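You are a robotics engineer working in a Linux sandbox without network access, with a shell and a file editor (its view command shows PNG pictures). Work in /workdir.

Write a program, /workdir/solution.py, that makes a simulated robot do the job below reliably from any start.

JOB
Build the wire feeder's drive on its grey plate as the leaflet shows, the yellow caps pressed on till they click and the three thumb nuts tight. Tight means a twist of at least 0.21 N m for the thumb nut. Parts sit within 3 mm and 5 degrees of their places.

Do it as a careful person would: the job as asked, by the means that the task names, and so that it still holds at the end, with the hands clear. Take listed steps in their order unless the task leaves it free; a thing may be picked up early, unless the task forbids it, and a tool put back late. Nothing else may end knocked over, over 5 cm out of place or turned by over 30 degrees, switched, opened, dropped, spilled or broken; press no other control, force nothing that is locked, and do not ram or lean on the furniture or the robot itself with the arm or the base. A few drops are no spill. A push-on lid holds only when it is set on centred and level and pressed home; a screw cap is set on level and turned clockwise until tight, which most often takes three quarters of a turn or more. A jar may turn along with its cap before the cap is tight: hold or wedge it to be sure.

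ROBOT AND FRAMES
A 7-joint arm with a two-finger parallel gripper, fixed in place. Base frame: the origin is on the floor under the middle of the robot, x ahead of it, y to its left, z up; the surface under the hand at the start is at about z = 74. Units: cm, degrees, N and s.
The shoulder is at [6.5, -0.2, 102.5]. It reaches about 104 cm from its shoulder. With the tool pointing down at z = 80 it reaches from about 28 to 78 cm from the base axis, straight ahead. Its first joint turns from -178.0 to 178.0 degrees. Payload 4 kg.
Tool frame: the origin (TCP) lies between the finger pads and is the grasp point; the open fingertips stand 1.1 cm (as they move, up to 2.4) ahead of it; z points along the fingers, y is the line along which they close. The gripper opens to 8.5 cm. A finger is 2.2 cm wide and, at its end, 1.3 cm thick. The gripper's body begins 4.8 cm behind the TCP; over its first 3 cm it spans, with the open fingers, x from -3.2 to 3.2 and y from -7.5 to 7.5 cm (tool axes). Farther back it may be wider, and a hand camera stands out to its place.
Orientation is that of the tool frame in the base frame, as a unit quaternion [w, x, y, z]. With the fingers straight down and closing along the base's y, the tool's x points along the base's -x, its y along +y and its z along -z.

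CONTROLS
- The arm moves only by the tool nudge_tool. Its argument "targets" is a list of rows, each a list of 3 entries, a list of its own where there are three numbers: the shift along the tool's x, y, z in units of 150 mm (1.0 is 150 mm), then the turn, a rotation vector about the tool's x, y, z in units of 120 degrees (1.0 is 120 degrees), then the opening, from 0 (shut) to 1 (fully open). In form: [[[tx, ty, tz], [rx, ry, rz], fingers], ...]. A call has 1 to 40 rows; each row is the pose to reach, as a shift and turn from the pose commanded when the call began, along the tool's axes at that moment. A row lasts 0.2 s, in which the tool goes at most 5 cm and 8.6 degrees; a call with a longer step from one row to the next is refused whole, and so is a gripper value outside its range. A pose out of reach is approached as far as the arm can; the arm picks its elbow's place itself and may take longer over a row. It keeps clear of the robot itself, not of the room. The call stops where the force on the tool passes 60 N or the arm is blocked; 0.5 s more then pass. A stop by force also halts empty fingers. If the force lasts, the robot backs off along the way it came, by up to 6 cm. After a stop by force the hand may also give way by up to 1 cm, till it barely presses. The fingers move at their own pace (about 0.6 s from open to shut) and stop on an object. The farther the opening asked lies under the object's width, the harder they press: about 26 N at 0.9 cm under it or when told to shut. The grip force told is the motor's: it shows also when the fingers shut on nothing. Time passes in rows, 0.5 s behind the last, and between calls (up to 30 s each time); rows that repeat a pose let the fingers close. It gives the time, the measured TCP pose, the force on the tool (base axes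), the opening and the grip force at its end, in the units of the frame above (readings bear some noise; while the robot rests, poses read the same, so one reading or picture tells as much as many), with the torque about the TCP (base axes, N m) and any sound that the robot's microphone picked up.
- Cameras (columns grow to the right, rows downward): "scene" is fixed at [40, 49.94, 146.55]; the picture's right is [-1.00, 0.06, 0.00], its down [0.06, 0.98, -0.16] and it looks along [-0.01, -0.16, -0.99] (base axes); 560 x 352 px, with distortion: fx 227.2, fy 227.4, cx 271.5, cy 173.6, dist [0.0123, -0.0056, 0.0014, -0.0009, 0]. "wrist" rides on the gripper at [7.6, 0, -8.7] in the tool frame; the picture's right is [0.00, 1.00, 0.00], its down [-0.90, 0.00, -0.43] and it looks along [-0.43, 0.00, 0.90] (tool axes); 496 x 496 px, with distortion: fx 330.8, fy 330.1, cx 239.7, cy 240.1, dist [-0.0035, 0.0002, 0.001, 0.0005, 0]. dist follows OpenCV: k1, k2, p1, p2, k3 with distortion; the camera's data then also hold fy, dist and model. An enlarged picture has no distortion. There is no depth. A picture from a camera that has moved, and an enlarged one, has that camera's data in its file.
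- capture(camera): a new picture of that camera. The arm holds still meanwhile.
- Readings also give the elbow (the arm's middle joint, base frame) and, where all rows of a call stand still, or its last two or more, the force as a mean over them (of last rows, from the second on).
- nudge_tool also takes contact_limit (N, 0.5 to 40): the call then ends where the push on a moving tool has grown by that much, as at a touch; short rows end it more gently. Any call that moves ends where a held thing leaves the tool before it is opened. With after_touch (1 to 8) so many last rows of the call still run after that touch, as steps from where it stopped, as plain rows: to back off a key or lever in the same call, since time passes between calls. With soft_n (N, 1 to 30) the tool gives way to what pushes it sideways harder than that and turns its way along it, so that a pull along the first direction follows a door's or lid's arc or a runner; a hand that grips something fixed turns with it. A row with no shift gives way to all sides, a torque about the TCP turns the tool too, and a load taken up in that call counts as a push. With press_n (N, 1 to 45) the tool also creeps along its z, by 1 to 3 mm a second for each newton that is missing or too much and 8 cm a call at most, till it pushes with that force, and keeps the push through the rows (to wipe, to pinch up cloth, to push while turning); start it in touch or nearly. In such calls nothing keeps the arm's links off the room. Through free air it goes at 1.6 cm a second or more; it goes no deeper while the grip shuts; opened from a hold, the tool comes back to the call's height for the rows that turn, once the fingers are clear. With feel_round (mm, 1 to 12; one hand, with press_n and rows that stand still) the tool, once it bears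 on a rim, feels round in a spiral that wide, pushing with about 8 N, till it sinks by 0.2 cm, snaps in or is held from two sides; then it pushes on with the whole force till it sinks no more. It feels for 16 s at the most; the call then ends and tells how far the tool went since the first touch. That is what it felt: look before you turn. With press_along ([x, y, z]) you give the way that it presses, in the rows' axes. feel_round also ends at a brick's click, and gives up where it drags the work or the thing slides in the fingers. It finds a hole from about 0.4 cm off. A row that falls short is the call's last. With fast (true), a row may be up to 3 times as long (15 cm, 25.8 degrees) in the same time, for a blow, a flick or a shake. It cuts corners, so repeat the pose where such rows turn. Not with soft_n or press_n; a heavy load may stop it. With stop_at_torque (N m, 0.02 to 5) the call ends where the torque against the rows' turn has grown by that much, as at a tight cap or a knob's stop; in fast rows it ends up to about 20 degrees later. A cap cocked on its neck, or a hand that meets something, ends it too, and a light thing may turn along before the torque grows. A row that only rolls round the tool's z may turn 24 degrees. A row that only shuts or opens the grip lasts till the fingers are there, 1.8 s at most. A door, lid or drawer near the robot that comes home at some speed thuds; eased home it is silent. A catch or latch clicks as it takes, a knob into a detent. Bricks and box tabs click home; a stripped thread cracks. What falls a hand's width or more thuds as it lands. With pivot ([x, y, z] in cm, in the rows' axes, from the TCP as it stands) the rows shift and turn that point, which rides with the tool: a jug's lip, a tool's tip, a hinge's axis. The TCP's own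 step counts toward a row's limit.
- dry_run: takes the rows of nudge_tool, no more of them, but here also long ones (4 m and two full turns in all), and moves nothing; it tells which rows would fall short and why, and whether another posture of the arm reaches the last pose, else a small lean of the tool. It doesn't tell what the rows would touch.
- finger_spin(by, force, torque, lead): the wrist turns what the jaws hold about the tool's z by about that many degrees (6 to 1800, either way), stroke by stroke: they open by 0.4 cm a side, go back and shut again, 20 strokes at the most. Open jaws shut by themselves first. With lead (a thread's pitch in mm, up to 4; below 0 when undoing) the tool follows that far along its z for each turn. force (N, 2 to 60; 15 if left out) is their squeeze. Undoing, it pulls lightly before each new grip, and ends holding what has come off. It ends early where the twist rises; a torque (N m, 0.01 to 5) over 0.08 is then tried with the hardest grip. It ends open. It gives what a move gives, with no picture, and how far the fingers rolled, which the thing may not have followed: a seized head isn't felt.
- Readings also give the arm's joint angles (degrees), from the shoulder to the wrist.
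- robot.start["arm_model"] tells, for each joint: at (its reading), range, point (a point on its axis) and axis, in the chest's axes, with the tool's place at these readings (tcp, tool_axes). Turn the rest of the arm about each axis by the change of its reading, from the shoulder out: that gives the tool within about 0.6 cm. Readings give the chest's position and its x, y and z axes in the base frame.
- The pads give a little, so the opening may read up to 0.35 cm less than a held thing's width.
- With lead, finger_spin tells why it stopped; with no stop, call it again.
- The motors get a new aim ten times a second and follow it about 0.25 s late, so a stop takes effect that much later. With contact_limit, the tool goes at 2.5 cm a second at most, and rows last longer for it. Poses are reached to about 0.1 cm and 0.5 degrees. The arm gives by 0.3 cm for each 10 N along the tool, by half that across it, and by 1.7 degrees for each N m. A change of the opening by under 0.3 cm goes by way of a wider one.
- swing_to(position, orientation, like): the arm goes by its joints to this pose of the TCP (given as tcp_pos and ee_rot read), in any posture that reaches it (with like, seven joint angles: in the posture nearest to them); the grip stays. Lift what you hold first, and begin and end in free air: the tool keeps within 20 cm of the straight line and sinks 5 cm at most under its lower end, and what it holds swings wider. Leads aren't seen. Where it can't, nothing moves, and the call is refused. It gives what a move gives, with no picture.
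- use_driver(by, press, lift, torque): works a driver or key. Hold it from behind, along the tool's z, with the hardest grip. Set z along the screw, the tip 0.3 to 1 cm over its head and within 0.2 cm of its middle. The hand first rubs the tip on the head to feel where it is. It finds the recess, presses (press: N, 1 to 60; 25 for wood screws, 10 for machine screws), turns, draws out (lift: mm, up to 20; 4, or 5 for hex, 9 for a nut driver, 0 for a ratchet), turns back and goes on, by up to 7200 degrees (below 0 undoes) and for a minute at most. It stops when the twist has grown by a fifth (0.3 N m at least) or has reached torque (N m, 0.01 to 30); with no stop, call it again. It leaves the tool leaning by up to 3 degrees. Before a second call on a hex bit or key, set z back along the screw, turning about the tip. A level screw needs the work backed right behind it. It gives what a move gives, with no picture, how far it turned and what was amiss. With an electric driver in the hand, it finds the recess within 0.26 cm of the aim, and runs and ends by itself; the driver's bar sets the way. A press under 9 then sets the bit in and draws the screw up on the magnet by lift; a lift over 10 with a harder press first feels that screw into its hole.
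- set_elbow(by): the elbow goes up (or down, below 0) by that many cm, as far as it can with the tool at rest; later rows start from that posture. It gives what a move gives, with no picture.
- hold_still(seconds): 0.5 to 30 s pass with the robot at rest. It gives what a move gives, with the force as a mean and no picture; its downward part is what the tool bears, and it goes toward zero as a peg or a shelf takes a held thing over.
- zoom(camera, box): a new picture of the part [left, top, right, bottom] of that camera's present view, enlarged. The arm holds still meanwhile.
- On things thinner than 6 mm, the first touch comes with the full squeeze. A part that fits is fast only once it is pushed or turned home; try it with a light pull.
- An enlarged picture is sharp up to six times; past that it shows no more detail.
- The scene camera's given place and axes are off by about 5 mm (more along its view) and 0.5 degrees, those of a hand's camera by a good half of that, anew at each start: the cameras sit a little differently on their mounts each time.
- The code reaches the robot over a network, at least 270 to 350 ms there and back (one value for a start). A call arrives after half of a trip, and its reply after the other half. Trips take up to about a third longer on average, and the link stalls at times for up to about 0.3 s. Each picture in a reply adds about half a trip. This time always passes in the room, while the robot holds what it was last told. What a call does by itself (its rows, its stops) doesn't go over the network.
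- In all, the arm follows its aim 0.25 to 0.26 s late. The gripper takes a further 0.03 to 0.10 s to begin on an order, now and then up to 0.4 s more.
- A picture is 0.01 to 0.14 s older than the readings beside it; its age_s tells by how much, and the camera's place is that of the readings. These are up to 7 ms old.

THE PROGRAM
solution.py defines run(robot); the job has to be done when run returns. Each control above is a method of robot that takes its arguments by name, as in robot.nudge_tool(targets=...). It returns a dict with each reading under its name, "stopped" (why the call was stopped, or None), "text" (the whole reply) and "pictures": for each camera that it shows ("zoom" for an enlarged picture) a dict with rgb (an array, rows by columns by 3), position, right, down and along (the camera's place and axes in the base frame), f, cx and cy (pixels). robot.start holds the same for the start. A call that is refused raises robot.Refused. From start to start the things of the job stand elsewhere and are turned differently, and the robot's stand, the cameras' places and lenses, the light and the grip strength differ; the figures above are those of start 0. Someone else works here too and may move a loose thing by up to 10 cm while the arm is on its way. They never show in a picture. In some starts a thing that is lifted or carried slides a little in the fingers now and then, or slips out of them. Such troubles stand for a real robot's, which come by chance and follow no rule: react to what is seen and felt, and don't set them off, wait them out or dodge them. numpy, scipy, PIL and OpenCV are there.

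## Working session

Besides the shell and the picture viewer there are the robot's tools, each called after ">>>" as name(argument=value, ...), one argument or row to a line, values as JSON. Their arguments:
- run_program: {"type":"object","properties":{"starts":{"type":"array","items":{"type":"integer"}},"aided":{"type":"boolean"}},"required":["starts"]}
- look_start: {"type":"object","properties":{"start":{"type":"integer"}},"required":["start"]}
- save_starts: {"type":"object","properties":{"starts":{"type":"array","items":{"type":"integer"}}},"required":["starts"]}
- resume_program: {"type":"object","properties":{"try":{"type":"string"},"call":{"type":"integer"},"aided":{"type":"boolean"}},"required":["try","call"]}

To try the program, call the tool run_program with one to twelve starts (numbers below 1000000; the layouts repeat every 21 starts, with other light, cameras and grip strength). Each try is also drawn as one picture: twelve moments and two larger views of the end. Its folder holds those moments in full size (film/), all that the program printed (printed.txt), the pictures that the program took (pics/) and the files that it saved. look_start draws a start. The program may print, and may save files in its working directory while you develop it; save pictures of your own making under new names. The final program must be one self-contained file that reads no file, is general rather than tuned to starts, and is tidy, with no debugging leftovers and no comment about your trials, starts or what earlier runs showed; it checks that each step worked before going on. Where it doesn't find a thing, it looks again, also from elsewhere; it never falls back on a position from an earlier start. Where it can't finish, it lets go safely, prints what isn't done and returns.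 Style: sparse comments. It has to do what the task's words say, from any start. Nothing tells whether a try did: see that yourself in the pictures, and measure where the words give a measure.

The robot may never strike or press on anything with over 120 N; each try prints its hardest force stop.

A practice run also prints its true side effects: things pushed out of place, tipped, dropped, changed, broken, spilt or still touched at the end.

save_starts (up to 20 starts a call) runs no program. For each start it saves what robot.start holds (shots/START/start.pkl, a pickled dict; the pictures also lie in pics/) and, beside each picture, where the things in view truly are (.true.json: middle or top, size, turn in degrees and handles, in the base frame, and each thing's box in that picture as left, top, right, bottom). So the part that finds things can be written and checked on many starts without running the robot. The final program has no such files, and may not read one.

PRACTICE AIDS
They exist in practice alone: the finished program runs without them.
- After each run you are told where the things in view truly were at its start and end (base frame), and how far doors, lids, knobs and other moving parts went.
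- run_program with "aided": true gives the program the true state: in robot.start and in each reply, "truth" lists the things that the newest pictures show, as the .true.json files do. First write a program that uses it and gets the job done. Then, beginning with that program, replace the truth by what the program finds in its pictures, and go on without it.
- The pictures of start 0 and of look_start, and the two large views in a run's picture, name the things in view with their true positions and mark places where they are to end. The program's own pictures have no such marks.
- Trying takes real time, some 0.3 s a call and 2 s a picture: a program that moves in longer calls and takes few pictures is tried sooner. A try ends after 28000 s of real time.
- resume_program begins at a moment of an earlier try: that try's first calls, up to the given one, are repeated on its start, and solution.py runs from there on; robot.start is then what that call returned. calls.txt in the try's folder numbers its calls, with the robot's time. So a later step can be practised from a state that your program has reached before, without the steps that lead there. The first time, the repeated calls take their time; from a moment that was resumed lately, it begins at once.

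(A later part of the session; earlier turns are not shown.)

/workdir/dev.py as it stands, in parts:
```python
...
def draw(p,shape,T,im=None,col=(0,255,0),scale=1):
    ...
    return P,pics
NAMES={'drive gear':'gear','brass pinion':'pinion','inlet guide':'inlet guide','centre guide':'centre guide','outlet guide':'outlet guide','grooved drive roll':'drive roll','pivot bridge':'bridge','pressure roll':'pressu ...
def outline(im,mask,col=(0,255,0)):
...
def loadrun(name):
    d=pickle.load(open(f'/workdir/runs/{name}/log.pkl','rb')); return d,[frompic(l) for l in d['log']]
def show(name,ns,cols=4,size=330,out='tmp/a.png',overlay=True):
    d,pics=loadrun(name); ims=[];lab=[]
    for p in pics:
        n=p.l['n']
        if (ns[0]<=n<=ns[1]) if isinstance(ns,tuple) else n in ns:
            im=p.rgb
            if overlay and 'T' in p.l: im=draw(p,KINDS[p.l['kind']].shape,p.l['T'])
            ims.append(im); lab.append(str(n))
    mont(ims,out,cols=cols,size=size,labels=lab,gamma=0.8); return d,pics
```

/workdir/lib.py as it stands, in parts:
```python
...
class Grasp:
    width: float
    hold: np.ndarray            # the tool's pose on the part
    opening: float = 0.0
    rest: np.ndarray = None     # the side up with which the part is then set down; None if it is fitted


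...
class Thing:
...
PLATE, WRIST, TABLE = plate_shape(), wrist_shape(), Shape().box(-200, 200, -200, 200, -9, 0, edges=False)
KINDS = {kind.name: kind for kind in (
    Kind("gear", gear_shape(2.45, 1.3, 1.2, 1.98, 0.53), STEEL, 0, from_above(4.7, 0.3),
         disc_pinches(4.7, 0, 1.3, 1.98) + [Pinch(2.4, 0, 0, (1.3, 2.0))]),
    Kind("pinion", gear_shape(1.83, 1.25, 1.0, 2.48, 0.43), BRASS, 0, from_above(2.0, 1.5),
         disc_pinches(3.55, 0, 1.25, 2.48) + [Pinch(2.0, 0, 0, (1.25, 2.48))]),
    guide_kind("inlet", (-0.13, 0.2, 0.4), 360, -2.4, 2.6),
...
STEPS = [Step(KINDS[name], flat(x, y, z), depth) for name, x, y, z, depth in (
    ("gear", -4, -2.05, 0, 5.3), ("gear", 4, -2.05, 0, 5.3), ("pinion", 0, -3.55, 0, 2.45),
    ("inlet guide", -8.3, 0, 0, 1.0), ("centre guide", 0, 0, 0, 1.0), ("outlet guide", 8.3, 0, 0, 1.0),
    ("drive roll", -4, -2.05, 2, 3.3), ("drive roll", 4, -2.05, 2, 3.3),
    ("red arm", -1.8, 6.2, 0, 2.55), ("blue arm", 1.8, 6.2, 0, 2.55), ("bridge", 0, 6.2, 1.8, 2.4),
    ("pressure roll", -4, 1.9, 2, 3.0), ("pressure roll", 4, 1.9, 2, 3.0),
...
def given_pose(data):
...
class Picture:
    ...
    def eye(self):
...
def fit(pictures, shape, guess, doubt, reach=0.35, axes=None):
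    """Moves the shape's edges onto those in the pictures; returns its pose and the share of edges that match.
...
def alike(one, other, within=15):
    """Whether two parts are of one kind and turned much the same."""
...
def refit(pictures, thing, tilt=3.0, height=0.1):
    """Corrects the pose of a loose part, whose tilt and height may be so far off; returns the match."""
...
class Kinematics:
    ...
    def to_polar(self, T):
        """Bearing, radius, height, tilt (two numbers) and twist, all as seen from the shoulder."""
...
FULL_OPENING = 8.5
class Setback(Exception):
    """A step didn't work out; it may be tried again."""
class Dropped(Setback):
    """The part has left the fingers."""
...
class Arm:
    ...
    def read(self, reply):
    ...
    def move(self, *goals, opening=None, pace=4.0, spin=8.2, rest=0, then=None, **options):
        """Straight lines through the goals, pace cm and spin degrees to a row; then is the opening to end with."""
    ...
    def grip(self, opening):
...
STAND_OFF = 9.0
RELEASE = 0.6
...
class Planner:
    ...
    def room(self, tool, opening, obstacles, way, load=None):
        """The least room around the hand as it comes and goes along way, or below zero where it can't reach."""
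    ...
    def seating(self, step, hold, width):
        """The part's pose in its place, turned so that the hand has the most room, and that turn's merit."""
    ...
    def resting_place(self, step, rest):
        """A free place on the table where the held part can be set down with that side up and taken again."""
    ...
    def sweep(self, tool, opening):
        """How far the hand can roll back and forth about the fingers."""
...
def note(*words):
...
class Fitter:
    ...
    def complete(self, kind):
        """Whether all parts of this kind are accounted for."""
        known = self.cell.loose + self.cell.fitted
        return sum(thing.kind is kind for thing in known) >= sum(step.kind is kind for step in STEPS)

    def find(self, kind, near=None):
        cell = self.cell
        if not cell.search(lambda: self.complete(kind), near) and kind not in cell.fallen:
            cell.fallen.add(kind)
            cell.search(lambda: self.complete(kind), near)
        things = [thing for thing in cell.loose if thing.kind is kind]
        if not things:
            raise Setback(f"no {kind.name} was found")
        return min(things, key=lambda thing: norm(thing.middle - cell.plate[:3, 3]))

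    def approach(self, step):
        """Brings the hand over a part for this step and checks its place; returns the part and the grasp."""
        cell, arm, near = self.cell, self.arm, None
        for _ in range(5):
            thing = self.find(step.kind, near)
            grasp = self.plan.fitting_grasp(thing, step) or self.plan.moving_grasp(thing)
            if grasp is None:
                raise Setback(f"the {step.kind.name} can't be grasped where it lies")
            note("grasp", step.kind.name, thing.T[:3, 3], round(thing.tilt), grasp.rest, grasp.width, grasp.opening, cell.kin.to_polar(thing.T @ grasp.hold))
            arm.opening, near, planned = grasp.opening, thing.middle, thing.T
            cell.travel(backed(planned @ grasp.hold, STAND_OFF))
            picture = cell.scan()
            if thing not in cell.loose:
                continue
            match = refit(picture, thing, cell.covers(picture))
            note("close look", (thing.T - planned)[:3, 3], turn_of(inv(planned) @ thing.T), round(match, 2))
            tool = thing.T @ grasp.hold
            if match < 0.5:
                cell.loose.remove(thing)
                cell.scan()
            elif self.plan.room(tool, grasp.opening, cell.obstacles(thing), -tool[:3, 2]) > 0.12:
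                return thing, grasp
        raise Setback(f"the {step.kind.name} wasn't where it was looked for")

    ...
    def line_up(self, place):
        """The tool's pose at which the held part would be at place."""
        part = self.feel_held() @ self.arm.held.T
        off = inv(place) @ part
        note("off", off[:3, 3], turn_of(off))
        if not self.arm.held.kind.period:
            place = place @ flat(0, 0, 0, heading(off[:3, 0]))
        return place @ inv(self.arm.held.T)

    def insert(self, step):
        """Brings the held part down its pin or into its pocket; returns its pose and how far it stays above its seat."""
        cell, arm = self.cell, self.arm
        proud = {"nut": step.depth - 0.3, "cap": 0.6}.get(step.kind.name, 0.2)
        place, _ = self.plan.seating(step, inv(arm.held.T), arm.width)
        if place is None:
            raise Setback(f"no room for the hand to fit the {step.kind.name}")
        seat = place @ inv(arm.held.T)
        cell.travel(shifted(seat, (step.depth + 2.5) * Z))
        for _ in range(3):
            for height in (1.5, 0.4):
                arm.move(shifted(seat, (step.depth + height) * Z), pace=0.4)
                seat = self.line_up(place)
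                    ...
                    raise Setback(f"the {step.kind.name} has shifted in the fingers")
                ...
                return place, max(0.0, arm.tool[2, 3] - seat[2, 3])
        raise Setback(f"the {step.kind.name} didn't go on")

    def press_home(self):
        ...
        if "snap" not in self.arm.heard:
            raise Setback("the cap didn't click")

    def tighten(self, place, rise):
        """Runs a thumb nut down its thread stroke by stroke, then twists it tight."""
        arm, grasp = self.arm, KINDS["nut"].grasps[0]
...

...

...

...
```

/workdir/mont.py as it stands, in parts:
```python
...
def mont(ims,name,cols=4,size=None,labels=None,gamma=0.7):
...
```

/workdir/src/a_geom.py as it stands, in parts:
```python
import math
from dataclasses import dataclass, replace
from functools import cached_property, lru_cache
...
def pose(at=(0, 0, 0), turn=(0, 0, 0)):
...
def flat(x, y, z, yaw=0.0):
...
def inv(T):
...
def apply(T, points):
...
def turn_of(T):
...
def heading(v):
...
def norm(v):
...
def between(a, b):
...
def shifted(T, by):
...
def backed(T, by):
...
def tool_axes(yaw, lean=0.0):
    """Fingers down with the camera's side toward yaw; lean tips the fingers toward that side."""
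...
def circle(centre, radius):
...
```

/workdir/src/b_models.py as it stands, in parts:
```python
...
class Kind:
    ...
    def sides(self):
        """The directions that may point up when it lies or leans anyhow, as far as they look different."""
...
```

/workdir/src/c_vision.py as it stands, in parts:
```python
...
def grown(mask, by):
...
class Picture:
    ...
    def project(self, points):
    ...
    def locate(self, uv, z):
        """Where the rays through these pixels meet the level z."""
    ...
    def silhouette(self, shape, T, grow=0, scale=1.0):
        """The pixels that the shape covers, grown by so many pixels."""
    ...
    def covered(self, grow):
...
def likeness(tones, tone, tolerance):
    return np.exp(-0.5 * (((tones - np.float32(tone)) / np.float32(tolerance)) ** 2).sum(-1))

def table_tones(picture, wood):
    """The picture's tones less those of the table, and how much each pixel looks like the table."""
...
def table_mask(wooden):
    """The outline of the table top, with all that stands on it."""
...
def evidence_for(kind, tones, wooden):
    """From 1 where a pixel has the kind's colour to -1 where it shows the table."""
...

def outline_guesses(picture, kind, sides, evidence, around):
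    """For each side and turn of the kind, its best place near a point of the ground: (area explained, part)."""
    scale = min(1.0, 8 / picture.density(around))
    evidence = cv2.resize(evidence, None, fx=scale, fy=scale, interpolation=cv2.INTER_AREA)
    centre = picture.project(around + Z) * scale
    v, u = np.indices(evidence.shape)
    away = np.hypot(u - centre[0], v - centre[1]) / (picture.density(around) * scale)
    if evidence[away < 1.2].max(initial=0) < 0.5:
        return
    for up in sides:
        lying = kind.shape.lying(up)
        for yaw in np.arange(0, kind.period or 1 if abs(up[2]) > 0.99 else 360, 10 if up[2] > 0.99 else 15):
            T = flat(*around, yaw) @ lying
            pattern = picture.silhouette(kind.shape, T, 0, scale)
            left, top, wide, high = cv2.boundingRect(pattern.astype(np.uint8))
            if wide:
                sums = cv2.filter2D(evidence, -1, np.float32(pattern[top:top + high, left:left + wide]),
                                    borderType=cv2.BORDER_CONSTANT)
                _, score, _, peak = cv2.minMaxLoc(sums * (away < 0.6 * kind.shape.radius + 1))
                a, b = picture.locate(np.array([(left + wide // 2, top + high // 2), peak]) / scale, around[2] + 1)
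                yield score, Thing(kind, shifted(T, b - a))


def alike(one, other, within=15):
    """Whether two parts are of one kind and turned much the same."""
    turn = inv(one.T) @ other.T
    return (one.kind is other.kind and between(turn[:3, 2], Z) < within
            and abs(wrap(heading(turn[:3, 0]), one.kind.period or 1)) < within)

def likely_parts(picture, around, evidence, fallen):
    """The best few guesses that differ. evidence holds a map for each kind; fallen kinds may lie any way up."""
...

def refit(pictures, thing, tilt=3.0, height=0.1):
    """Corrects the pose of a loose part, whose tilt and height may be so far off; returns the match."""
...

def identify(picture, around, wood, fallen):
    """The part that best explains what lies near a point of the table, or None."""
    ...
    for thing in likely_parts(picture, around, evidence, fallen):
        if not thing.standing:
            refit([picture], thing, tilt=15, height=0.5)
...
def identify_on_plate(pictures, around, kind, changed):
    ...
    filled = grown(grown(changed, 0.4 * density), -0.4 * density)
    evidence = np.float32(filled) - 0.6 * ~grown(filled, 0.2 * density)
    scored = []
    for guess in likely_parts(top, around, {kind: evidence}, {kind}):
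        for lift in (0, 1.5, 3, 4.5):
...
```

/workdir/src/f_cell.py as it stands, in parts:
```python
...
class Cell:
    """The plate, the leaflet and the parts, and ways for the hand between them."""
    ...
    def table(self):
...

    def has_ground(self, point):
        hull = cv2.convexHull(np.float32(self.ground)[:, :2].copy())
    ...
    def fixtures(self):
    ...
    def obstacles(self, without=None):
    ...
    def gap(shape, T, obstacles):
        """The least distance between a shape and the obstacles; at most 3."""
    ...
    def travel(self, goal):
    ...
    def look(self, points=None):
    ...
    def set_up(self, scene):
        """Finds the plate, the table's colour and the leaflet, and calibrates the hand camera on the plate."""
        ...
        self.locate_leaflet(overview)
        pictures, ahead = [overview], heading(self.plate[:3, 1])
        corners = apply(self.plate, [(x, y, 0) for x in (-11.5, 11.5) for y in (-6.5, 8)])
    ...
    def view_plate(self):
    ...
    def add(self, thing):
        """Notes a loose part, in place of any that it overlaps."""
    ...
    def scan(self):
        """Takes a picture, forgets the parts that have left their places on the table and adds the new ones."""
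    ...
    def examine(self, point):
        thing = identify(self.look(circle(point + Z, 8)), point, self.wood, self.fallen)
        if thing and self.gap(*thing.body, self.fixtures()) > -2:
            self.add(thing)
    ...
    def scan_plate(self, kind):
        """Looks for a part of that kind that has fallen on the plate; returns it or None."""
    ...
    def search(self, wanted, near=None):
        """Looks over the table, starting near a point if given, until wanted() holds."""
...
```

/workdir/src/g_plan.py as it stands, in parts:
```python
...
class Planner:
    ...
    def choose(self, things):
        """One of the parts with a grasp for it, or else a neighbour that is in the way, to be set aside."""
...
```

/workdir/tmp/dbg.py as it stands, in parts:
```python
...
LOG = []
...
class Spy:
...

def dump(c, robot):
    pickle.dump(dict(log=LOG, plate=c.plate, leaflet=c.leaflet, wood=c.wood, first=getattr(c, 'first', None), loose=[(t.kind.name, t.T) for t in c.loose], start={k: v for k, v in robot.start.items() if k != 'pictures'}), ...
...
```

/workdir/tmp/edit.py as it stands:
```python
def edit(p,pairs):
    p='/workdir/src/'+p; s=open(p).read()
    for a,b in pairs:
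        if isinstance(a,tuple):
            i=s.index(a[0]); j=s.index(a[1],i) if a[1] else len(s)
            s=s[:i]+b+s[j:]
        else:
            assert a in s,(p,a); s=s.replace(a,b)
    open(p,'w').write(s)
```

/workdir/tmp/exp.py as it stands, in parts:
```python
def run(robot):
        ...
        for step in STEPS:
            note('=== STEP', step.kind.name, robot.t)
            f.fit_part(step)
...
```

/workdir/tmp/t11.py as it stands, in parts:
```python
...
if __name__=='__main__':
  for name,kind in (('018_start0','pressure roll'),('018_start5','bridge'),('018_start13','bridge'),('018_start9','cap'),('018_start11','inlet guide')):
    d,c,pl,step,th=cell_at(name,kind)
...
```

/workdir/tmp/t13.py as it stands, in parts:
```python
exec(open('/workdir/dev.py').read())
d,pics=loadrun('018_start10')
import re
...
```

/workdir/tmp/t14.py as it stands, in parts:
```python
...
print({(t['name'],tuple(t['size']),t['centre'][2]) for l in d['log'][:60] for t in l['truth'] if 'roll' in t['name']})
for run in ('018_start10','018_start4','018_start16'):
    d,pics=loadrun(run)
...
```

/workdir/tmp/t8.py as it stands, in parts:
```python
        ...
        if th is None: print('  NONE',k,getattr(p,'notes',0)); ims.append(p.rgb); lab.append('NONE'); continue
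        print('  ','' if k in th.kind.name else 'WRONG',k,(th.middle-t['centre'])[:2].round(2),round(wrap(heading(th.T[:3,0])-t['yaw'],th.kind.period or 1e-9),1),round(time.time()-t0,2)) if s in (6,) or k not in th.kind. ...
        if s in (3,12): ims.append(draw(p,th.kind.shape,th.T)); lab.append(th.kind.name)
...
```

```bash
cd /workdir && cat > src/h_job.py <<'E'
# ---------------------------------------------------------------- the job

PITCH = 0.1
TIGHT = 0.21
FASTENERS = ("cap", "nut")
ATTEMPTS = 14


class Stuck(Exception):
    """Trying again wouldn't help."""


def sits_at(thing, place):
    wanted = Thing(thing.kind, place)
    return norm(thing.middle - wanted.middle) < 0.3 and alike(thing, wanted, 4.5)


class Fitter:
    def __init__(self, robot):
        self.arm = Arm(robot)
        self.cell = Cell(self.arm)
        self.plan = Planner(self.cell)
        self.near = None        # where the part in hand or sought was last
        self.slant = np.eye(4)  # what a free fit of the held part gets wrong
        self.usual_match = 1.0

    def complete(self, kind):
        """Whether all parts of this kind are accounted for."""
        known = self.cell.loose + self.cell.fitted
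        return sum(thing.kind is kind for thing in known) >= sum(step.kind is kind for step in STEPS)

    def find(self, kind):
        """The loose parts of this kind, the nearest to the plate first."""
        cell = self.cell
        for _ in range(1 if kind in cell.fallen else 2):
            if kind in cell.fallen and not self.complete(kind):
                thing = cell.scan_plate(kind)
                note("ON PLATE", thing and (inv(cell.plate) @ thing.T)[:3, 3], thing and thing.tilt)
                if thing:
                    cell.add(thing)
            if cell.search(lambda: self.complete(kind), self.near):
                break
            cell.fallen.add(kind)
        things = [thing for thing in cell.loose if thing.kind is kind]
        if not things:
            raise Setback(f"no {kind.name} was found")
        return sorted(things, key=lambda thing: norm(thing.middle - cell.plate[:3, 3]))

    def approach(self, thing, grasp):
        """Brings the hand over the part and corrects its pose; returns whether the grasp still suits."""
        cell, arm, tool = self.cell, self.arm, thing.T @ grasp.hold
        note("grasp", thing.kind.name, thing.T[:3, 3], round(thing.tilt), grasp.rest, grasp.width, round(grasp.opening, 1), cell.kin.to_polar(tool))
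        arm.opening, self.near = grasp.opening, cell.below(thing.middle)
        self.plan.failed.append(tool)
        cell.travel(backed(tool, STAND_OFF))
        self.plan.failed.pop()
        match = refit([cell.scan()], thing)
        note("close look", (thing.T @ grasp.hold - tool)[:3, 3], turn_of(inv(tool) @ thing.T @ grasp.hold), round(match, 2))
        if match < 0.5:
            cell.loose = [other for other in cell.loose if other is not thing]
            self.plan.failed.append(tool)
            cell.scan()
            return False
        cell.add(thing)
        tool = thing.T @ grasp.hold
        return self.plan.room(tool, grasp.opening, cell.obstacles(thing), -tool[:3, 2]) > 0.12

    def pick(self, thing, grasp):
        cell, arm, tool = self.cell, self.arm, thing.T @ grasp.hold
        cell.loose.remove(thing)
        arm.move(backed(tool, 6.5))
        arm.move(tool, contact_limit=5)
        if norm((arm.tool - tool)[:3, 3]) < 0.4:
            arm.grip(grasp.width - 1.3)
            note("width", arm.width, grasp.width)
        if abs(arm.width - grasp.width) > 0.4:
            self.plan.failed.append(tool)
            arm.grip(grasp.opening)
            arm.move(backed(tool, 4))
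            raise Dropped(f"the fingers missed the {thing.kind.name}")
        self.plan.failed.clear()
        slide = (inv(tool) @ arm.tool)[:3, 3] * (1, 0, 1)
        arm.held = Thing(thing.kind, inv(grasp.hold @ pose(slide)))
        self.slant, self.usual_match = np.eye(4), 1.0
        if grasp.rest is None:
            self.gauge_held()
        arm.move(shifted(arm.aim, 2.5 * Z), pace=1)

    def view_held(self):
        """A picture of the held part, the pose at which it is thought to be, and a function that fits it."""
        arm, kind, shape = self.arm, self.arm.held.kind, self.arm.held.kind.shape
        picture = arm.look(apply(arm.tool @ arm.held.T, shape.middle + 1.4 * (shape.corners - shape.middle)))
        picture.others, spin = self.cell.fixtures(), 1 if kind.period else 0.01
        note_picture(picture, kind=kind.name, guess=picture.tool @ arm.held.T)

        def fit_from(guess, reach, free=True):
            doubt = (0.3, 0.05, 0.3, 0.5, 4, spin) if free else (0.1, 0.05, 0.01, 0.1, 0.3, spin)
            return fit([picture], shape, guess, doubt, reach, picture.tool[:3, :3])

        return picture.tool, picture.tool @ arm.held.T, fit_from

    def gauge_held(self):
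        """Finds how the part sits in the fingers while it still stands on the table."""
        tool, guess, fit_from = self.view_held()
        firm, match = fit_from(guess, 0.25, free=False)
        note("first", (firm - guess)[:3, 3] @ tool[:3, :3], round(match, 2))
        if match > 0.5:
            self.arm.held.T = inv(tool) @ firm
            self.slant, self.usual_match = inv(fit_from(firm, 0.1)[0]) @ firm, match
            note("slant", self.slant[:3, 3], turn_of(self.slant))

    def follow_held(self):
        """Finds how the part sits in the fingers now; returns its pose, or None if it can't be made out."""
        tool, guess, fit_from = self.view_held()
        T, match = fit_from(guess, 0.25, free=False)
        if norm((T - guess)[:3, 3]) > 0.07 or match < self.usual_match - 0.25:
            starts = [guess @ inv(self.slant), T] + [shifted(guess, z * tool[:3, 2]) for z in (0.3, 0.6, 0.9)]
            free, other = max((fit_from(start, 0.4) for start in starts), key=lambda pair: pair[1])
            note("SLID", (T - guess)[:3, 3] @ tool[:3, :3], round(match, 2), round(self.usual_match, 2), "free", (free @ self.slant - guess)[:3, 3] @ tool[:3, :3], turn_of(free @ self.slant @ inv(guess)) @ tool[:3, :3], round(other, 2))
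            if other > match + 0.05:
                T, match = free @ self.slant, other
        if match < 0.35:
            return None
        self.arm.held.T = inv(tool) @ T
        return T

    def set_down(self, rest):
        """Puts the held part on a free place of the table, with that side up."""
        cell, arm, kind = self.cell, self.arm, self.arm.held.kind
        for _ in range(3):
            place = self.plan.resting_place(rest)
            note("set down", (inv(cell.plate) @ place)[:3, 3], rest)
            cell.travel(shifted(place @ inv(arm.held.T), 4 * Z))
            cell.scan()
            if cell.gap(kind.shape, place, cell.obstacles()) > 1:
                break
        before = arm.held.T
        if self.follow_held() is None or between(before[:3, 2], arm.held.T[:3, 2]) > 12:
            cell.fallen.add(kind)
        tool = place @ inv(arm.held.T)
        if not arm.move(shifted(tool, 0.6 * Z), contact_limit=3)["stopped"]:
            arm.move(shifted(tool, -0.4 * Z), contact_limit=3, pace=0.2)
        cell.add(Thing(kind, place))
        arm.held = None
        arm.grip(min(FULL_OPENING, arm.width + 1.2))
        arm.move(backed(arm.aim, 4), pace=1)

    def put_aside(self):
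        arm = self.arm
        arm.move(shifted(arm.aim, 6 * Z), pace=1)
        up = (arm.tool @ arm.held.T)[2, :3]
        self.set_down(max(arm.held.kind.shape.rests, key=lambda rest: rest @ up))

    def line_up(self, place):
        """The tool's pose at which the held part would be at place."""
        arm, part = self.arm, self.follow_held()
        if part is not None:
            note("off", (inv(place) @ part)[:3, 3], turn_of(inv(place) @ part))
            if not arm.held.kind.period:
                place = place @ flat(0, 0, 0, heading((inv(place) @ part)[:3, 0]))
            seat = place @ inv(arm.held.T)
            if self.plan.room(seat, arm.width + RELEASE, self.cell.obstacles(), Z) > 0.03:
                return seat
        raise Setback(f"the {arm.held.kind.name} has shifted in the fingers")

    def insert(self, step):
        """Brings the held part down its pin or into its pocket; returns its pose and how far it stays above its seat."""
        cell, arm = self.cell, self.arm
        proud = {"nut": step.depth - 0.3, "cap": 0.6}.get(step.kind.name, 0.2)
        place, _ = self.plan.seating(step, inv(arm.held.T), arm.width)
        if place is None:
            raise Setback(f"there is no room for the hand to fit the {step.kind.name}")
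        seat = place @ inv(arm.held.T)
        cell.travel(shifted(seat, (step.depth + 2.5) * Z))
        for _ in range(3):
            for height in (1.5, 0.4):
                arm.move(shifted(seat, (step.depth + height) * Z), pace=0.4)
                seat = self.line_up(place)
            arm.move(shifted(seat, (step.depth + 0.15) * Z), shifted(seat, -0.3 * Z), contact_limit=5, pace=0.3)
            note("short", (arm.tool - seat)[:3, 3])
            if arm.tool[2, 3] - seat[2, 3] > proud:
                arm.move(arm.aim, rest=2, press_n=10, feel_round=3)
                note("FELT", (arm.tool - seat)[:3, 3])
            if arm.tool[2, 3] - seat[2, 3] < proud:
                return place, max(0.0, arm.tool[2, 3] - seat[2, 3])
        raise Setback(f"the {step.kind.name} didn't go on")

    def press_home(self):
        if "snap" not in self.arm.heard:
            self.arm.move(self.arm.aim, rest=8, press_n=20)
        if "snap" not in self.arm.heard:
            raise Setback("the cap didn't click")

    def tighten(self, place, rise):
        """Runs a thumb nut down its thread stroke by stroke, then twists it tight."""
        arm, grasp = self.arm, KINDS["nut"].grasps[0]
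        seat = shifted(tool_axes(heading(arm.aim[:3, 0])), apply(place, grasp.hold[:3, 3]))
        back, forth = self.plan.sweep(seat, grasp.width + RELEASE)
        note("sweep", back, forth, rise)
        if forth - back < 15:
            raise Setback("there is no room to turn the nut")

        def at(turn, height):
            return seat @ pose((0, 0, -height), (0, 0, turn))

        def regrip(squeeze):
            now = turn_of(inv(seat) @ arm.aim)[2]
            arm.move(at(now, rise), at(back, rise), opening=grasp.width + RELEASE, spin=22, rest=2, then=grasp.width - squeeze)

        arm.held, rolled = None, 0
        while rolled < 360 * 12:
            rolled, rise = rolled + forth - back, max(0.0, rise - PITCH * (forth - back) / 360)
            if arm.move(at(turn_of(inv(seat) @ arm.aim)[2], rise), at(forth, rise - 0.03), spin=22, stop_at_torque=0.12)["stopped"]:
                regrip(2.0)
                twists = [0.0]
                while np.mean(twists[-2:]) < TIGHT + 0.1 and len(twists) < (forth - back) / 3:
                    twists.append(arm.move(arm.aim @ pose(turn=(0, 0, 3)), spin=1.5)["moment"][2])
                note("twists", rolled, rise, twists)
                if np.convolve(twists, (0.5, 0.5)).max() > TIGHT + 0.04:
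                    return
            regrip(0.65)
        raise Stuck("the nut doesn't get tight")

    def let_go(self):
        arm = self.arm
        arm.held = None
        arm.grip(arm.width + RELEASE)
        arm.move(shifted(arm.aim, 3 * Z), shifted(arm.aim, 10 * Z), pace=2)

    def confirm(self, kind, place):
        """Whether pictures from two sides show the part in its place; if so, it counts as fitted."""
        cell, thing = self.cell, Thing(kind, place)
        pictures = [cell.look(circle(thing.middle, kind.shape.radius + 1)), cell.view_plate()]
        thing.T, match = fit(pictures, kind.shape, place, (0.1, 0.1, 0.3, 1, 1, 2 if kind.period else 0.01), 0.3)
        note("placed", (inv(place) @ thing.T)[:3, 3], turn_of(inv(place) @ thing.T), round(match, 2))
        note_picture(pictures[0], kind=kind.name, guess=place, T=thing.T, placed=True)
        if match < 0.45 or not sits_at(thing, place):
            thing = cell.scan_plate(kind)
            note("SECOND LOOK", thing and ((inv(place) @ thing.T)[:3, 3], turn_of(inv(place) @ thing.T)))
            if thing is None or not sits_at(thing, place):
                return False
        cell.fitted.append(Thing(kind, place))
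        cell.reference = pictures[1]
        return True

    def attempt(self, step):
        """Fits the step's part, or does one thing that has to come first; returns whether the part is fitted."""
        arm, cell, kind = self.arm, self.cell, step.kind
        if arm.held:
            self.put_aside()
        things = self.find(kind)
        if kind.name not in FASTENERS and sits_at(things[0], cell.plate @ step.place):
            cell.loose.remove(things[0])
            return self.confirm(kind, cell.plate @ step.place)
        thing, grasp = self.plan.choose(things)
        if not self.approach(thing, grasp):
            return False
        self.pick(thing, grasp)
        if grasp.rest is not None:
            self.set_down(grasp.rest)
            return False
        arm.heard.clear()
        place, rise = self.insert(step)
        if kind.name == "cap":
            self.press_home()
        if kind.name == "nut":
            self.tighten(place, rise)
        self.let_go()
        if self.confirm(kind, place):
            return True
        raise (Stuck if kind.name in FASTENERS else Dropped)(f"the {kind.name} isn't seen in its place")

    def fit_part(self, step):
        arm, cell, trouble = self.arm, self.cell, f"the {step.kind.name} couldn't be brought to its place"
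        for _ in range(ATTEMPTS):
            try:
                if self.attempt(step):
                    return
            except Dropped as setback:
                note("DROPPED", setback, apply(inv(cell.plate), arm.tool[:3, 3]))
                trouble, self.near = str(setback), cell.below(arm.tool[:3, 3])
                cell.fallen.add(step.kind)
                arm.move(shifted(arm.aim, 6 * Z))
            except Setback as setback:
                note("SETBACK", setback)
                trouble = str(setback)
        raise Stuck(trouble)

    def build(self, scene):
        cell = self.cell
        try:
            cell.set_up(scene)
        except Setback:
            cell.set_up(scene)
        cell.search(lambda: all(map(self.complete, KINDS.values())))
        note_survey(cell)
        for step in STEPS:
            note("=== STEP", step.kind.name, self.arm.robot.t)
            self.fit_part(step)

    def give_up(self):
        """Sets down what the hand holds and draws it clear."""
        arm = self.arm
        try:
            if arm.held:
                self.put_aside()
        except Setback:
            if arm.held:
                arm.move(shifted(arm.aim, -25 * Z), contact_limit=3)
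        self.let_go()


def run(robot):
    fitter, scene = Fitter(robot), robot.start["pictures"]["scene"]
    try:
        fitter.build(Picture(scene, given_pose(scene)))
        print("The drive is built: all parts are seated, both caps have clicked and the three nuts are tight.")
    except Exception as trouble:
        note_error()
        left = ", ".join(step.kind.name for step in STEPS[len(fitter.cell.fitted):])
        print(f"Stopped: {trouble}. Not fitted: {left}.")
        with suppress(Setback):
            fitter.give_up()
E
python3 - <<'E'
exec(open('/workdir/tmp/edit.py').read())
edit('a_geom.py',[("from dataclasses","from contextlib import suppress\nfrom dataclasses")])
edit('f_cell.py',[('''    def has_ground''','''    def below(self, point):
        return np.r_[point[:2], self.table]

    def has_ground''')])
E
cat > build.sh <<'E'
#!/bin/sh
# usage: build.sh [extra files...] ; concatenates src modules. Without extras the note*() lines are stripped (final program).
cd /workdir
python3 - "$@" <<'PY'
import glob,sys,re
lib='\n\n\n'.join(open(f).read().strip('\n') for f in sorted(glob.glob('src/[a-z]_*.py')))+'\n'
clean=''.join(l for l in lib.splitlines(True) if not re.match(r'\s+note(_\w+)?\(',l))
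open('lib.py','w').write(clean)
open('solution.py','w').write(lib+''.join('\n\n'+open(f).read() for f in sys.argv[1:]) if sys.argv[1:] else clean)
PY
E
python3 - <<'E'
s=open('/workdir/tmp/dbg.py').read()
s=s[:s.index("def dump(")]+'''def note_picture(p, **k): p.log.update(k)
def note_error():
    import traceback; note('ERROR', traceback.format_exc()[-700:])
def note_survey(c):
    c.first = [(t.kind.name, t.T) for t in c.loose]; note('survey', len(c.loose), c.plate[:3, 3], turn_of(c.plate))
CELLS = []
_init = Cell.__init__
def init(self, arm): _init(self, arm); CELLS.append(self)
Cell.__init__ = init
_examine = Cell.examine
def examine(self, point):
    t = _examine(self, point)
    LOG[-1].update(point=point, fallen=[k.name for k in self.fallen], nfit=len(self.fitted))
    if t: LOG[-1].update(kind=t.kind.name, T=t.T, seen=True)
    if hasattr(self, 'first') or not t: note('examine', self.arm.robot.n, point, t and (t.kind.name, round(t.tilt)))
    return t
Cell.examine = examine
_iop = identify_on_plate
def identify_on_plate(pictures, around, kind, changed):
    t = _iop(pictures, around, kind, changed)
    pictures[0].log.update(onplate=dict(around=around, kind=kind.name, changed=np.packbits(changed), n=len(pictures), nfit=len(CELLS[0].fitted), ref=CELLS[0].reference.log['n']))
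    for p in pictures:
        if t: p.log.update(kind=kind.name, T=t.T)
    return t
def dump(c, robot):
    pickle.dump(dict(log=LOG, plate=c.plate, leaflet=c.leaflet, wood=c.wood, first=getattr(c, 'first', None), loose=[(t.kind.name, t.T) for t in c.loose], start={k: v for k, v in robot.start.items() if k != 'pictures'}), open('log.pkl', 'wb'))
_run = run
def run(robot):
    robot = Spy(robot)
    try: _run(robot)
    finally: dump(CELLS[0], robot)
'''
open('/workdir/tmp/dbg.py','w').write(s)
E
./build.sh && python3 -m pyflakes solution.py; sed -i 's/th=identify(p,\(np.array(.*P\[2,3\]-7\])\),wood,\[.*\],FALLEN)/p.others=[(PLATE,P),(LEAFLET,L)]; p.opening=8.5; th=identify(p,\1,wood,FALLEN)/; s/ if s in (6,) or k not/ if k not/' tmp/t8.py && time python3 tmp/t8.py
```

```text
2 [ 0.04  -0.193] [-7.321 24.741 -7.   ] 1.9999999999999973 0.7898401618003845
3 [ 0.062 -0.227] [ 5.113 23.588 -7.   ] 0.9999999999999942 0.7705020904541016
6 [-0.    -0.181] [-9.57  24.646 -7.   ] 4.999999999999998 0.794103741645813
8 [ 0.063 -0.197] [ 1.378 22.975 -7.   ] -0.9999999999999998 0.748956561088562
12 [ 0.051 -0.201] [-1.519 24.11  -7.   ] -4.999999999999994 0.77242112159729
15 [ 0.054 -0.209] [ 5.113 23.588 -7.   ] 0.9999999999999998 0.7490102052688599
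python3.13: No module named pyflakes

real	1m46.427s
user	1m43.486s
sys	0m2.989s
```

```bash
cd /workdir && cat > tmp/t17.py <<'E'
exec(open('/workdir/dev.py').read())
d,pics=loadrun('018_start13'); ims=[];lab=[]
print({k:len(v.sides) for k,v in KINDS.items()})
for n in (89,93,97):
    p=[p for p in pics if p.l['n']==n][0]; p.others=[(PLATE,d['plate'])]
    im=p.rgb.copy()
    for name,k in (('drive gear','gear'),('inlet guide','inlet guide')):
        t=min([t for t in p.l['truth'] if t['name']==name],key=lambda t:norm(p.project(np.array(t['centre']))-248))
        t0=time.time(); th=identify(p,np.array([*t['centre'][:2],d['plate'][2,3]-7]),d['wood'],{KINDS['gear'],KINDS['inlet guide']})
        print(n,t['centre'],t['tilt'],th and (th.kind.name,th.middle,round(th.tilt),round(refit([p],replace(th)),2)),round(time.time()-t0,1))
        if th: draw(p,th.kind.shape,th.T,im)
    ims.append(im); lab.append(str(n))
mont(ims,'tmp/a.png',cols=3,size=440,labels=lab,gamma=0.8)
for kind in ('gear','pinion','drive roll','pressure roll'):
    out=[]
    for run in ('018_start4','018_start10','018_start16'):
        d,pics=loadrun(run)
        for p in [p for p in pics if p.l.get('kind')==kind and not p.l.get('placed')]:
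            ax=p.tool[:3,:3]; sh=KINDS[kind].shape
            firm,m=fit([p],sh,p.l['guess'],(0.1,0.05,0.01,0.1,0.3,0.01),0.25,ax); free,m2=fit([p],sh,firm,(0.3,0.05,0.3,0.5,4,0.01),0.1,ax)
            out.append(np.r_[(firm-p.l['T'])[:3,3]@ax,m,(free-firm)[:3,3]@ax,turn_of(free@inv(firm))@ax])
    out=np.array(out); print(kind,len(out),np.median(out,0),'\n     sd',out.std(0))
E
python3 tmp/t17.py
```

```text
{'gear': 13, 'pinion': 12, 'inlet guide': 87, 'centre guide': 47, 'outlet guide': 87, 'drive roll': 7, 'red arm': 88, 'blue arm': 86, 'bridge': 26, 'pressure roll': 7, 'cap': 12, 'lever': 48, 'nut': 13}
89 [23.5, 50.5, 75.5] 144 ('gear', array([23.616, 50.473, 75.8  ]), 141, 0.77) 26.7
89 [18.7, 47.8, 75.9] 52 ('inlet guide', array([18.755, 47.79 , 75.843]), 51, 0.8) 20.2
93 [23.5, 50.5, 75.5] 144 ('gear', array([23.628, 50.438, 75.671]), 143, 0.85) 24.6
93 [18.7, 47.8, 75.9] 52 ('inlet guide', array([18.65 , 47.861, 75.63 ]), 51, 0.8) 23.8
97 [23.5, 50.5, 75.5] 144 ('gear', array([23.574, 50.589, 75.755]), 142, 0.81) 25.2
97 [18.7, 47.8, 75.9] 52 None 24.4
gear 22 [-0.003  0.     0.     0.796 -0.06   0.001  0.053 -0.007 -0.466  0.   ] 
     sd [0.004 0.001 0.003 0.049 0.031 0.004 0.03  0.14  0.276 0.   ]
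pinion 9 [ 0.003 -0.001 -0.002  0.724  0.191  0.008 -0.164 -0.174  1.605  0.   ] 
     sd [0.005 0.001 0.003 0.036 0.064 0.014 0.057 0.304 0.503 0.001]
drive roll 21 [ 0.036  0.    -0.052  0.908  0.003  0.001 -0.006 -0.051  0.002 -0.   ] 
     sd [0.036 0.009 0.033 0.033 0.011 0.003 0.013 0.122 0.092 0.   ]
pressure roll 20 [-0.018  0.009 -0.027  0.793 -0.002  0.001  0.    -0.028 -0.091  0.   ] 
     sd [0.018 0.013 0.018 0.038 0.007 0.004 0.008 0.136 0.059 0.   ]
```

View /workdir/tmp/a.png

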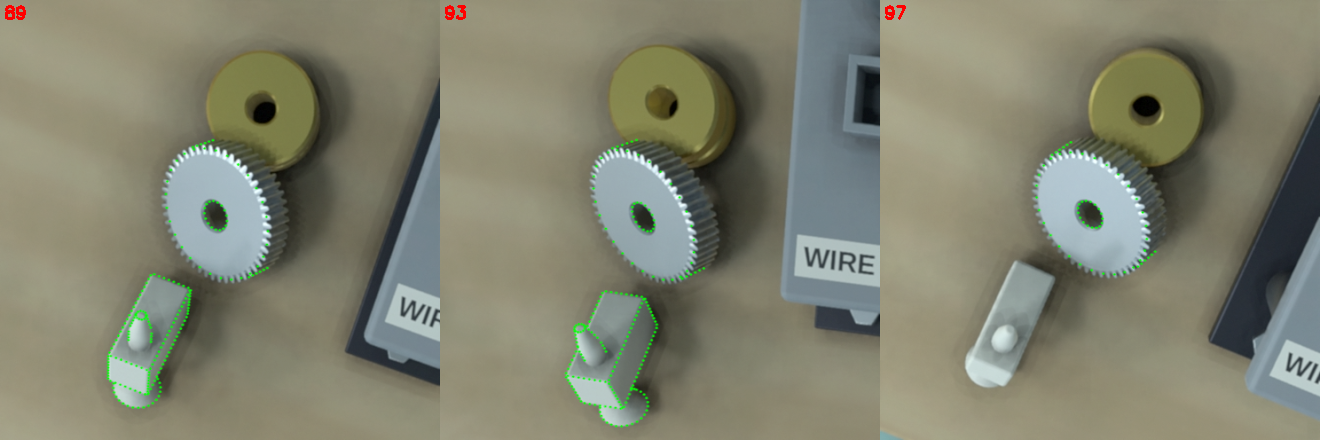

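```bash
cd /workdir && cat > tmp/t18.py <<'E'
exec(open('/workdir/dev.py').read())
import cProfile,pstats
d,pics=loadrun('018_start13')
p=[p for p in pics if p.l['n']==97][0]; p.others=[(PLATE,d['plate'])]
F={KINDS['gear'],KINDS['inlet guide']}
t0=time.time(); [k.sides for k in F]; print('sides',time.time()-t0)
pr=cProfile.Profile(); pr.enable()
th=identify(p,np.array([18.7,47.8,d['plate'][2,3]-7]),d['wood'],F)
pr.disable(); pstats.Stats(pr).sort_stats('cumtime').print_stats(12)
tones,wooden=table_tones(p,d['wood']); free=table_mask(wooden)&~p.covered(2)
e=evidence_for(KINDS['inlet guide'],tones,wooden)*free
mont([p.rgb,np.dstack([(e*127+128).astype(np.uint8)]*3)],'tmp/a.png',cols=2,size=400,labels=['',''],gamma=1)
E
python3 tmp/t18.py | grep -v '^$' | cut -c1-130 | sed 's#/workdir/##'
```

```text
sides 0.7522673606872559
         598926 function calls (598922 primitive calls) in 19.174 seconds
   Ordered by: cumulative time
   List reduced from 257 to 12 due to restriction <12>
   ncalls  tottime  percall  cumtime  percall filename:lineno(function)
        1    0.005    0.005   19.174   19.174 lib.py:815(identify)
        1    0.003    0.003   18.439   18.439 lib.py:778(likely_parts)
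     2435    0.382    0.000   18.433    0.008 lib.py:748(outline_guesses)
     2422   16.210    0.007   16.210    0.007 {filter2D}
     2432    0.404    0.000    1.007    0.000 lib.py:561(silhouette)
     2422    0.105    0.000    0.457    0.000 lib.py:546(locate)
        4    0.000    0.000    0.366    0.091 lib.py:791(refit)
        4    0.002    0.001    0.366    0.091 lib.py:625(fit)
       80    0.000    0.000    0.338    0.004 lib.py:634(<genexpr>)
       40    0.007    0.000    0.337    0.008 lib.py:597(edge_terms)
     5283    0.013    0.000    0.250    0.000 lib.py:35(inv)
       14    0.180    0.013    0.246    0.018 lib.py:687(likeness)
```

View /workdir/tmp/a.png

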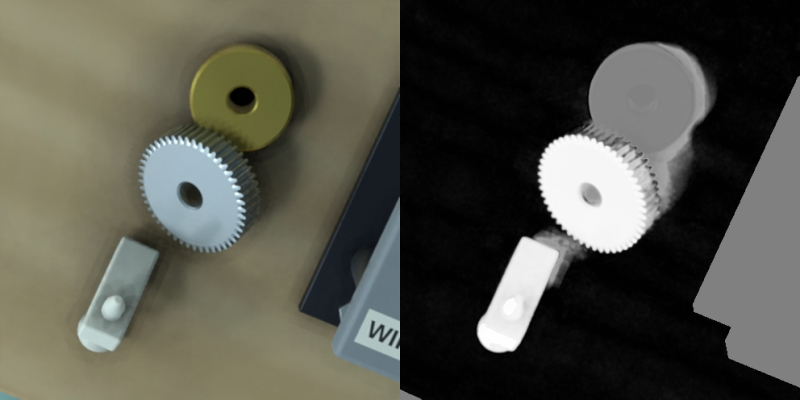

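```bash
cd /workdir && python3 - <<'E'
exec(open('/workdir/tmp/edit.py').read())
edit('c_vision.py',[
("    return np.exp(-0.5 * (((tones - np.float32(tone)) / np.float32(tolerance)) ** 2).sum(-1))",
 "    return np.exp(-0.5 * np.minimum((((tones - np.float32(tone)) / np.float32(tolerance)) ** 2).sum(-1), 30))"),
(("def outline_guesses","def alike"),'''def outline_guesses(picture, kind, sides, evidence, around):
    """For each side and turn of the kind, its best place near a point of the ground: (area explained, part)."""
    scale = min(1.0, 8 / picture.density(around))
    density = picture.density(around) * scale
    evidence = cv2.resize(evidence, None, fx=scale, fy=scale, interpolation=cv2.INTER_AREA)
    centre = picture.project(around + Z) * scale
    v, u = np.indices(evidence.shape)
    if evidence[np.hypot(u - centre[0], v - centre[1]) < 1.2 * density].max(initial=0) < 0.5:
        return
    reach = round((0.6 * kind.shape.radius + 1) * density)
    evidence = np.pad(evidence, reach)
    within = np.hypot(*(np.indices((2 * reach + 1,) * 2) - reach)) <= reach
    for up in sides:
        lying = kind.shape.lying(up)
        for yaw in np.arange(0, kind.period or 1 if abs(up[2]) > 0.99 else 360, 10 if up[2] > 0.99 else 15):
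            T = flat(*around, yaw) @ lying
            pattern = picture.silhouette(kind.shape, T, 0, scale)
            left, top, wide, high = cv2.boundingRect(pattern.astype(np.uint8))
            if wide:
                sums = cv2.matchTemplate(evidence[top:top + high + 2 * reach, left:left + wide + 2 * reach],
                                         np.float32(pattern[top:top + high, left:left + wide]), cv2.TM_CCORR)
                _, score, _, peak = cv2.minMaxLoc(sums * within)
                a, b = picture.locate((centre + [(0, 0), np.array(peak) - reach]) / scale, around[2] + 1)
                yield score, Thing(kind, shifted(T, b - a))


'''),
(("def likely_parts","def refit"),'''def best_few(guesses, count):
    """The best of the (score, part) pairs that differ from each other."""
    guesses, found = sorted(guesses, key=lambda guess: -guess[0]), []
    for _, thing in takewhile(lambda guess: guess[0] > 0.7 * guesses[0][0] and len(found) < count, guesses):
        if not any(alike(thing, other) for other in found):
            found.append(thing)
    return found


'''),
(("def identify(","        if not thing.standing"),'''def identify(picture, around, wood, fallen, known):
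    """The part that best explains what lies near a point of the table, or None. Fallen kinds may lie any way up."""
    tones, wooden = table_tones(picture, wood)
    free = table_mask(wooden) & ~picture.covered(2)
    for thing in known:
        free &= ~picture.silhouette(*thing.body, 2)
    evidence = {kind: evidence_for(kind, tones, wooden) * free for kind in KINDS.values()}
    guesses = best_few([guess for kind in evidence for guess in outline_guesses(picture, kind, [Z], evidence[kind], around)], 6)
    for kind in fallen:
        guesses += best_few(outline_guesses(picture, kind, kind.sides[1:], evidence[kind], around), 30)
    best = 0.0, None
    for thing in guesses:
'''),
("likely_parts(top, around, {kind: evidence}, {kind})","best_few(outline_guesses(top, kind, kind.sides, evidence, around), 30)"),
("evidence = np.float32(filled) - 0.6 * ~grown(filled, 0.2 * density)","evidence = np.float32(filled - 0.6 * ~grown(filled, 0.2 * density))"),
])
edit('f_cell.py',[
('''        thing = identify(self.look(circle(point + Z, 8)), point, self.wood, self.fallen)
''','''        picture = self.look(circle(point + Z, 8))
        known = [replace(thing) for thing in self.loose if norm(thing.middle - point) < 10]
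        thing = identify(picture, point, self.wood, self.fallen, [thing for thing in known if refit([picture], thing) > 0.65])
''')])
E
./build.sh; sed -i 's/point,wood,FALLEN)/point,wood,FALLEN,[])/; s/,wood,FALLEN)/,wood,FALLEN,[])/' tmp/t8.py; sed -i "s/{KINDS\['gear'\],KINDS\['inlet guide'\]})/{KINDS['gear'],KINDS['inlet guide']},[])/; /^for kind in/,\$d" tmp/t17.py; python3 tmp/t17.py | tail -6 & (time python3 tmp/t8.py) 2>&1 | grep -v '^[0-9]* \['; wait
```

```text
real	0m56.747s
user	0m53.512s
sys	0m2.372s
89 [23.5, 50.5, 75.5] 144 ('gear', array([23.607, 50.474, 75.767]), 142, 0.79) 10.5
89 [18.7, 47.8, 75.9] 52 ('inlet guide', array([18.755, 47.791, 75.839]), 51, 0.8) 7.9
93 [23.5, 50.5, 75.5] 144 ('gear', array([23.638, 50.418, 75.686]), 144, 0.79) 10.1
93 [18.7, 47.8, 75.9] 52 ('inlet guide', array([18.649, 47.862, 75.628]), 51, 0.8) 8.9
97 [23.5, 50.5, 75.5] 144 ('gear', array([23.574, 50.58 , 75.736]), 142, 0.85) 9.8
97 [18.7, 47.8, 75.9] 52 ('inlet guide', array([18.782, 47.854, 76.068]), 52, 0.7) 8.2
```

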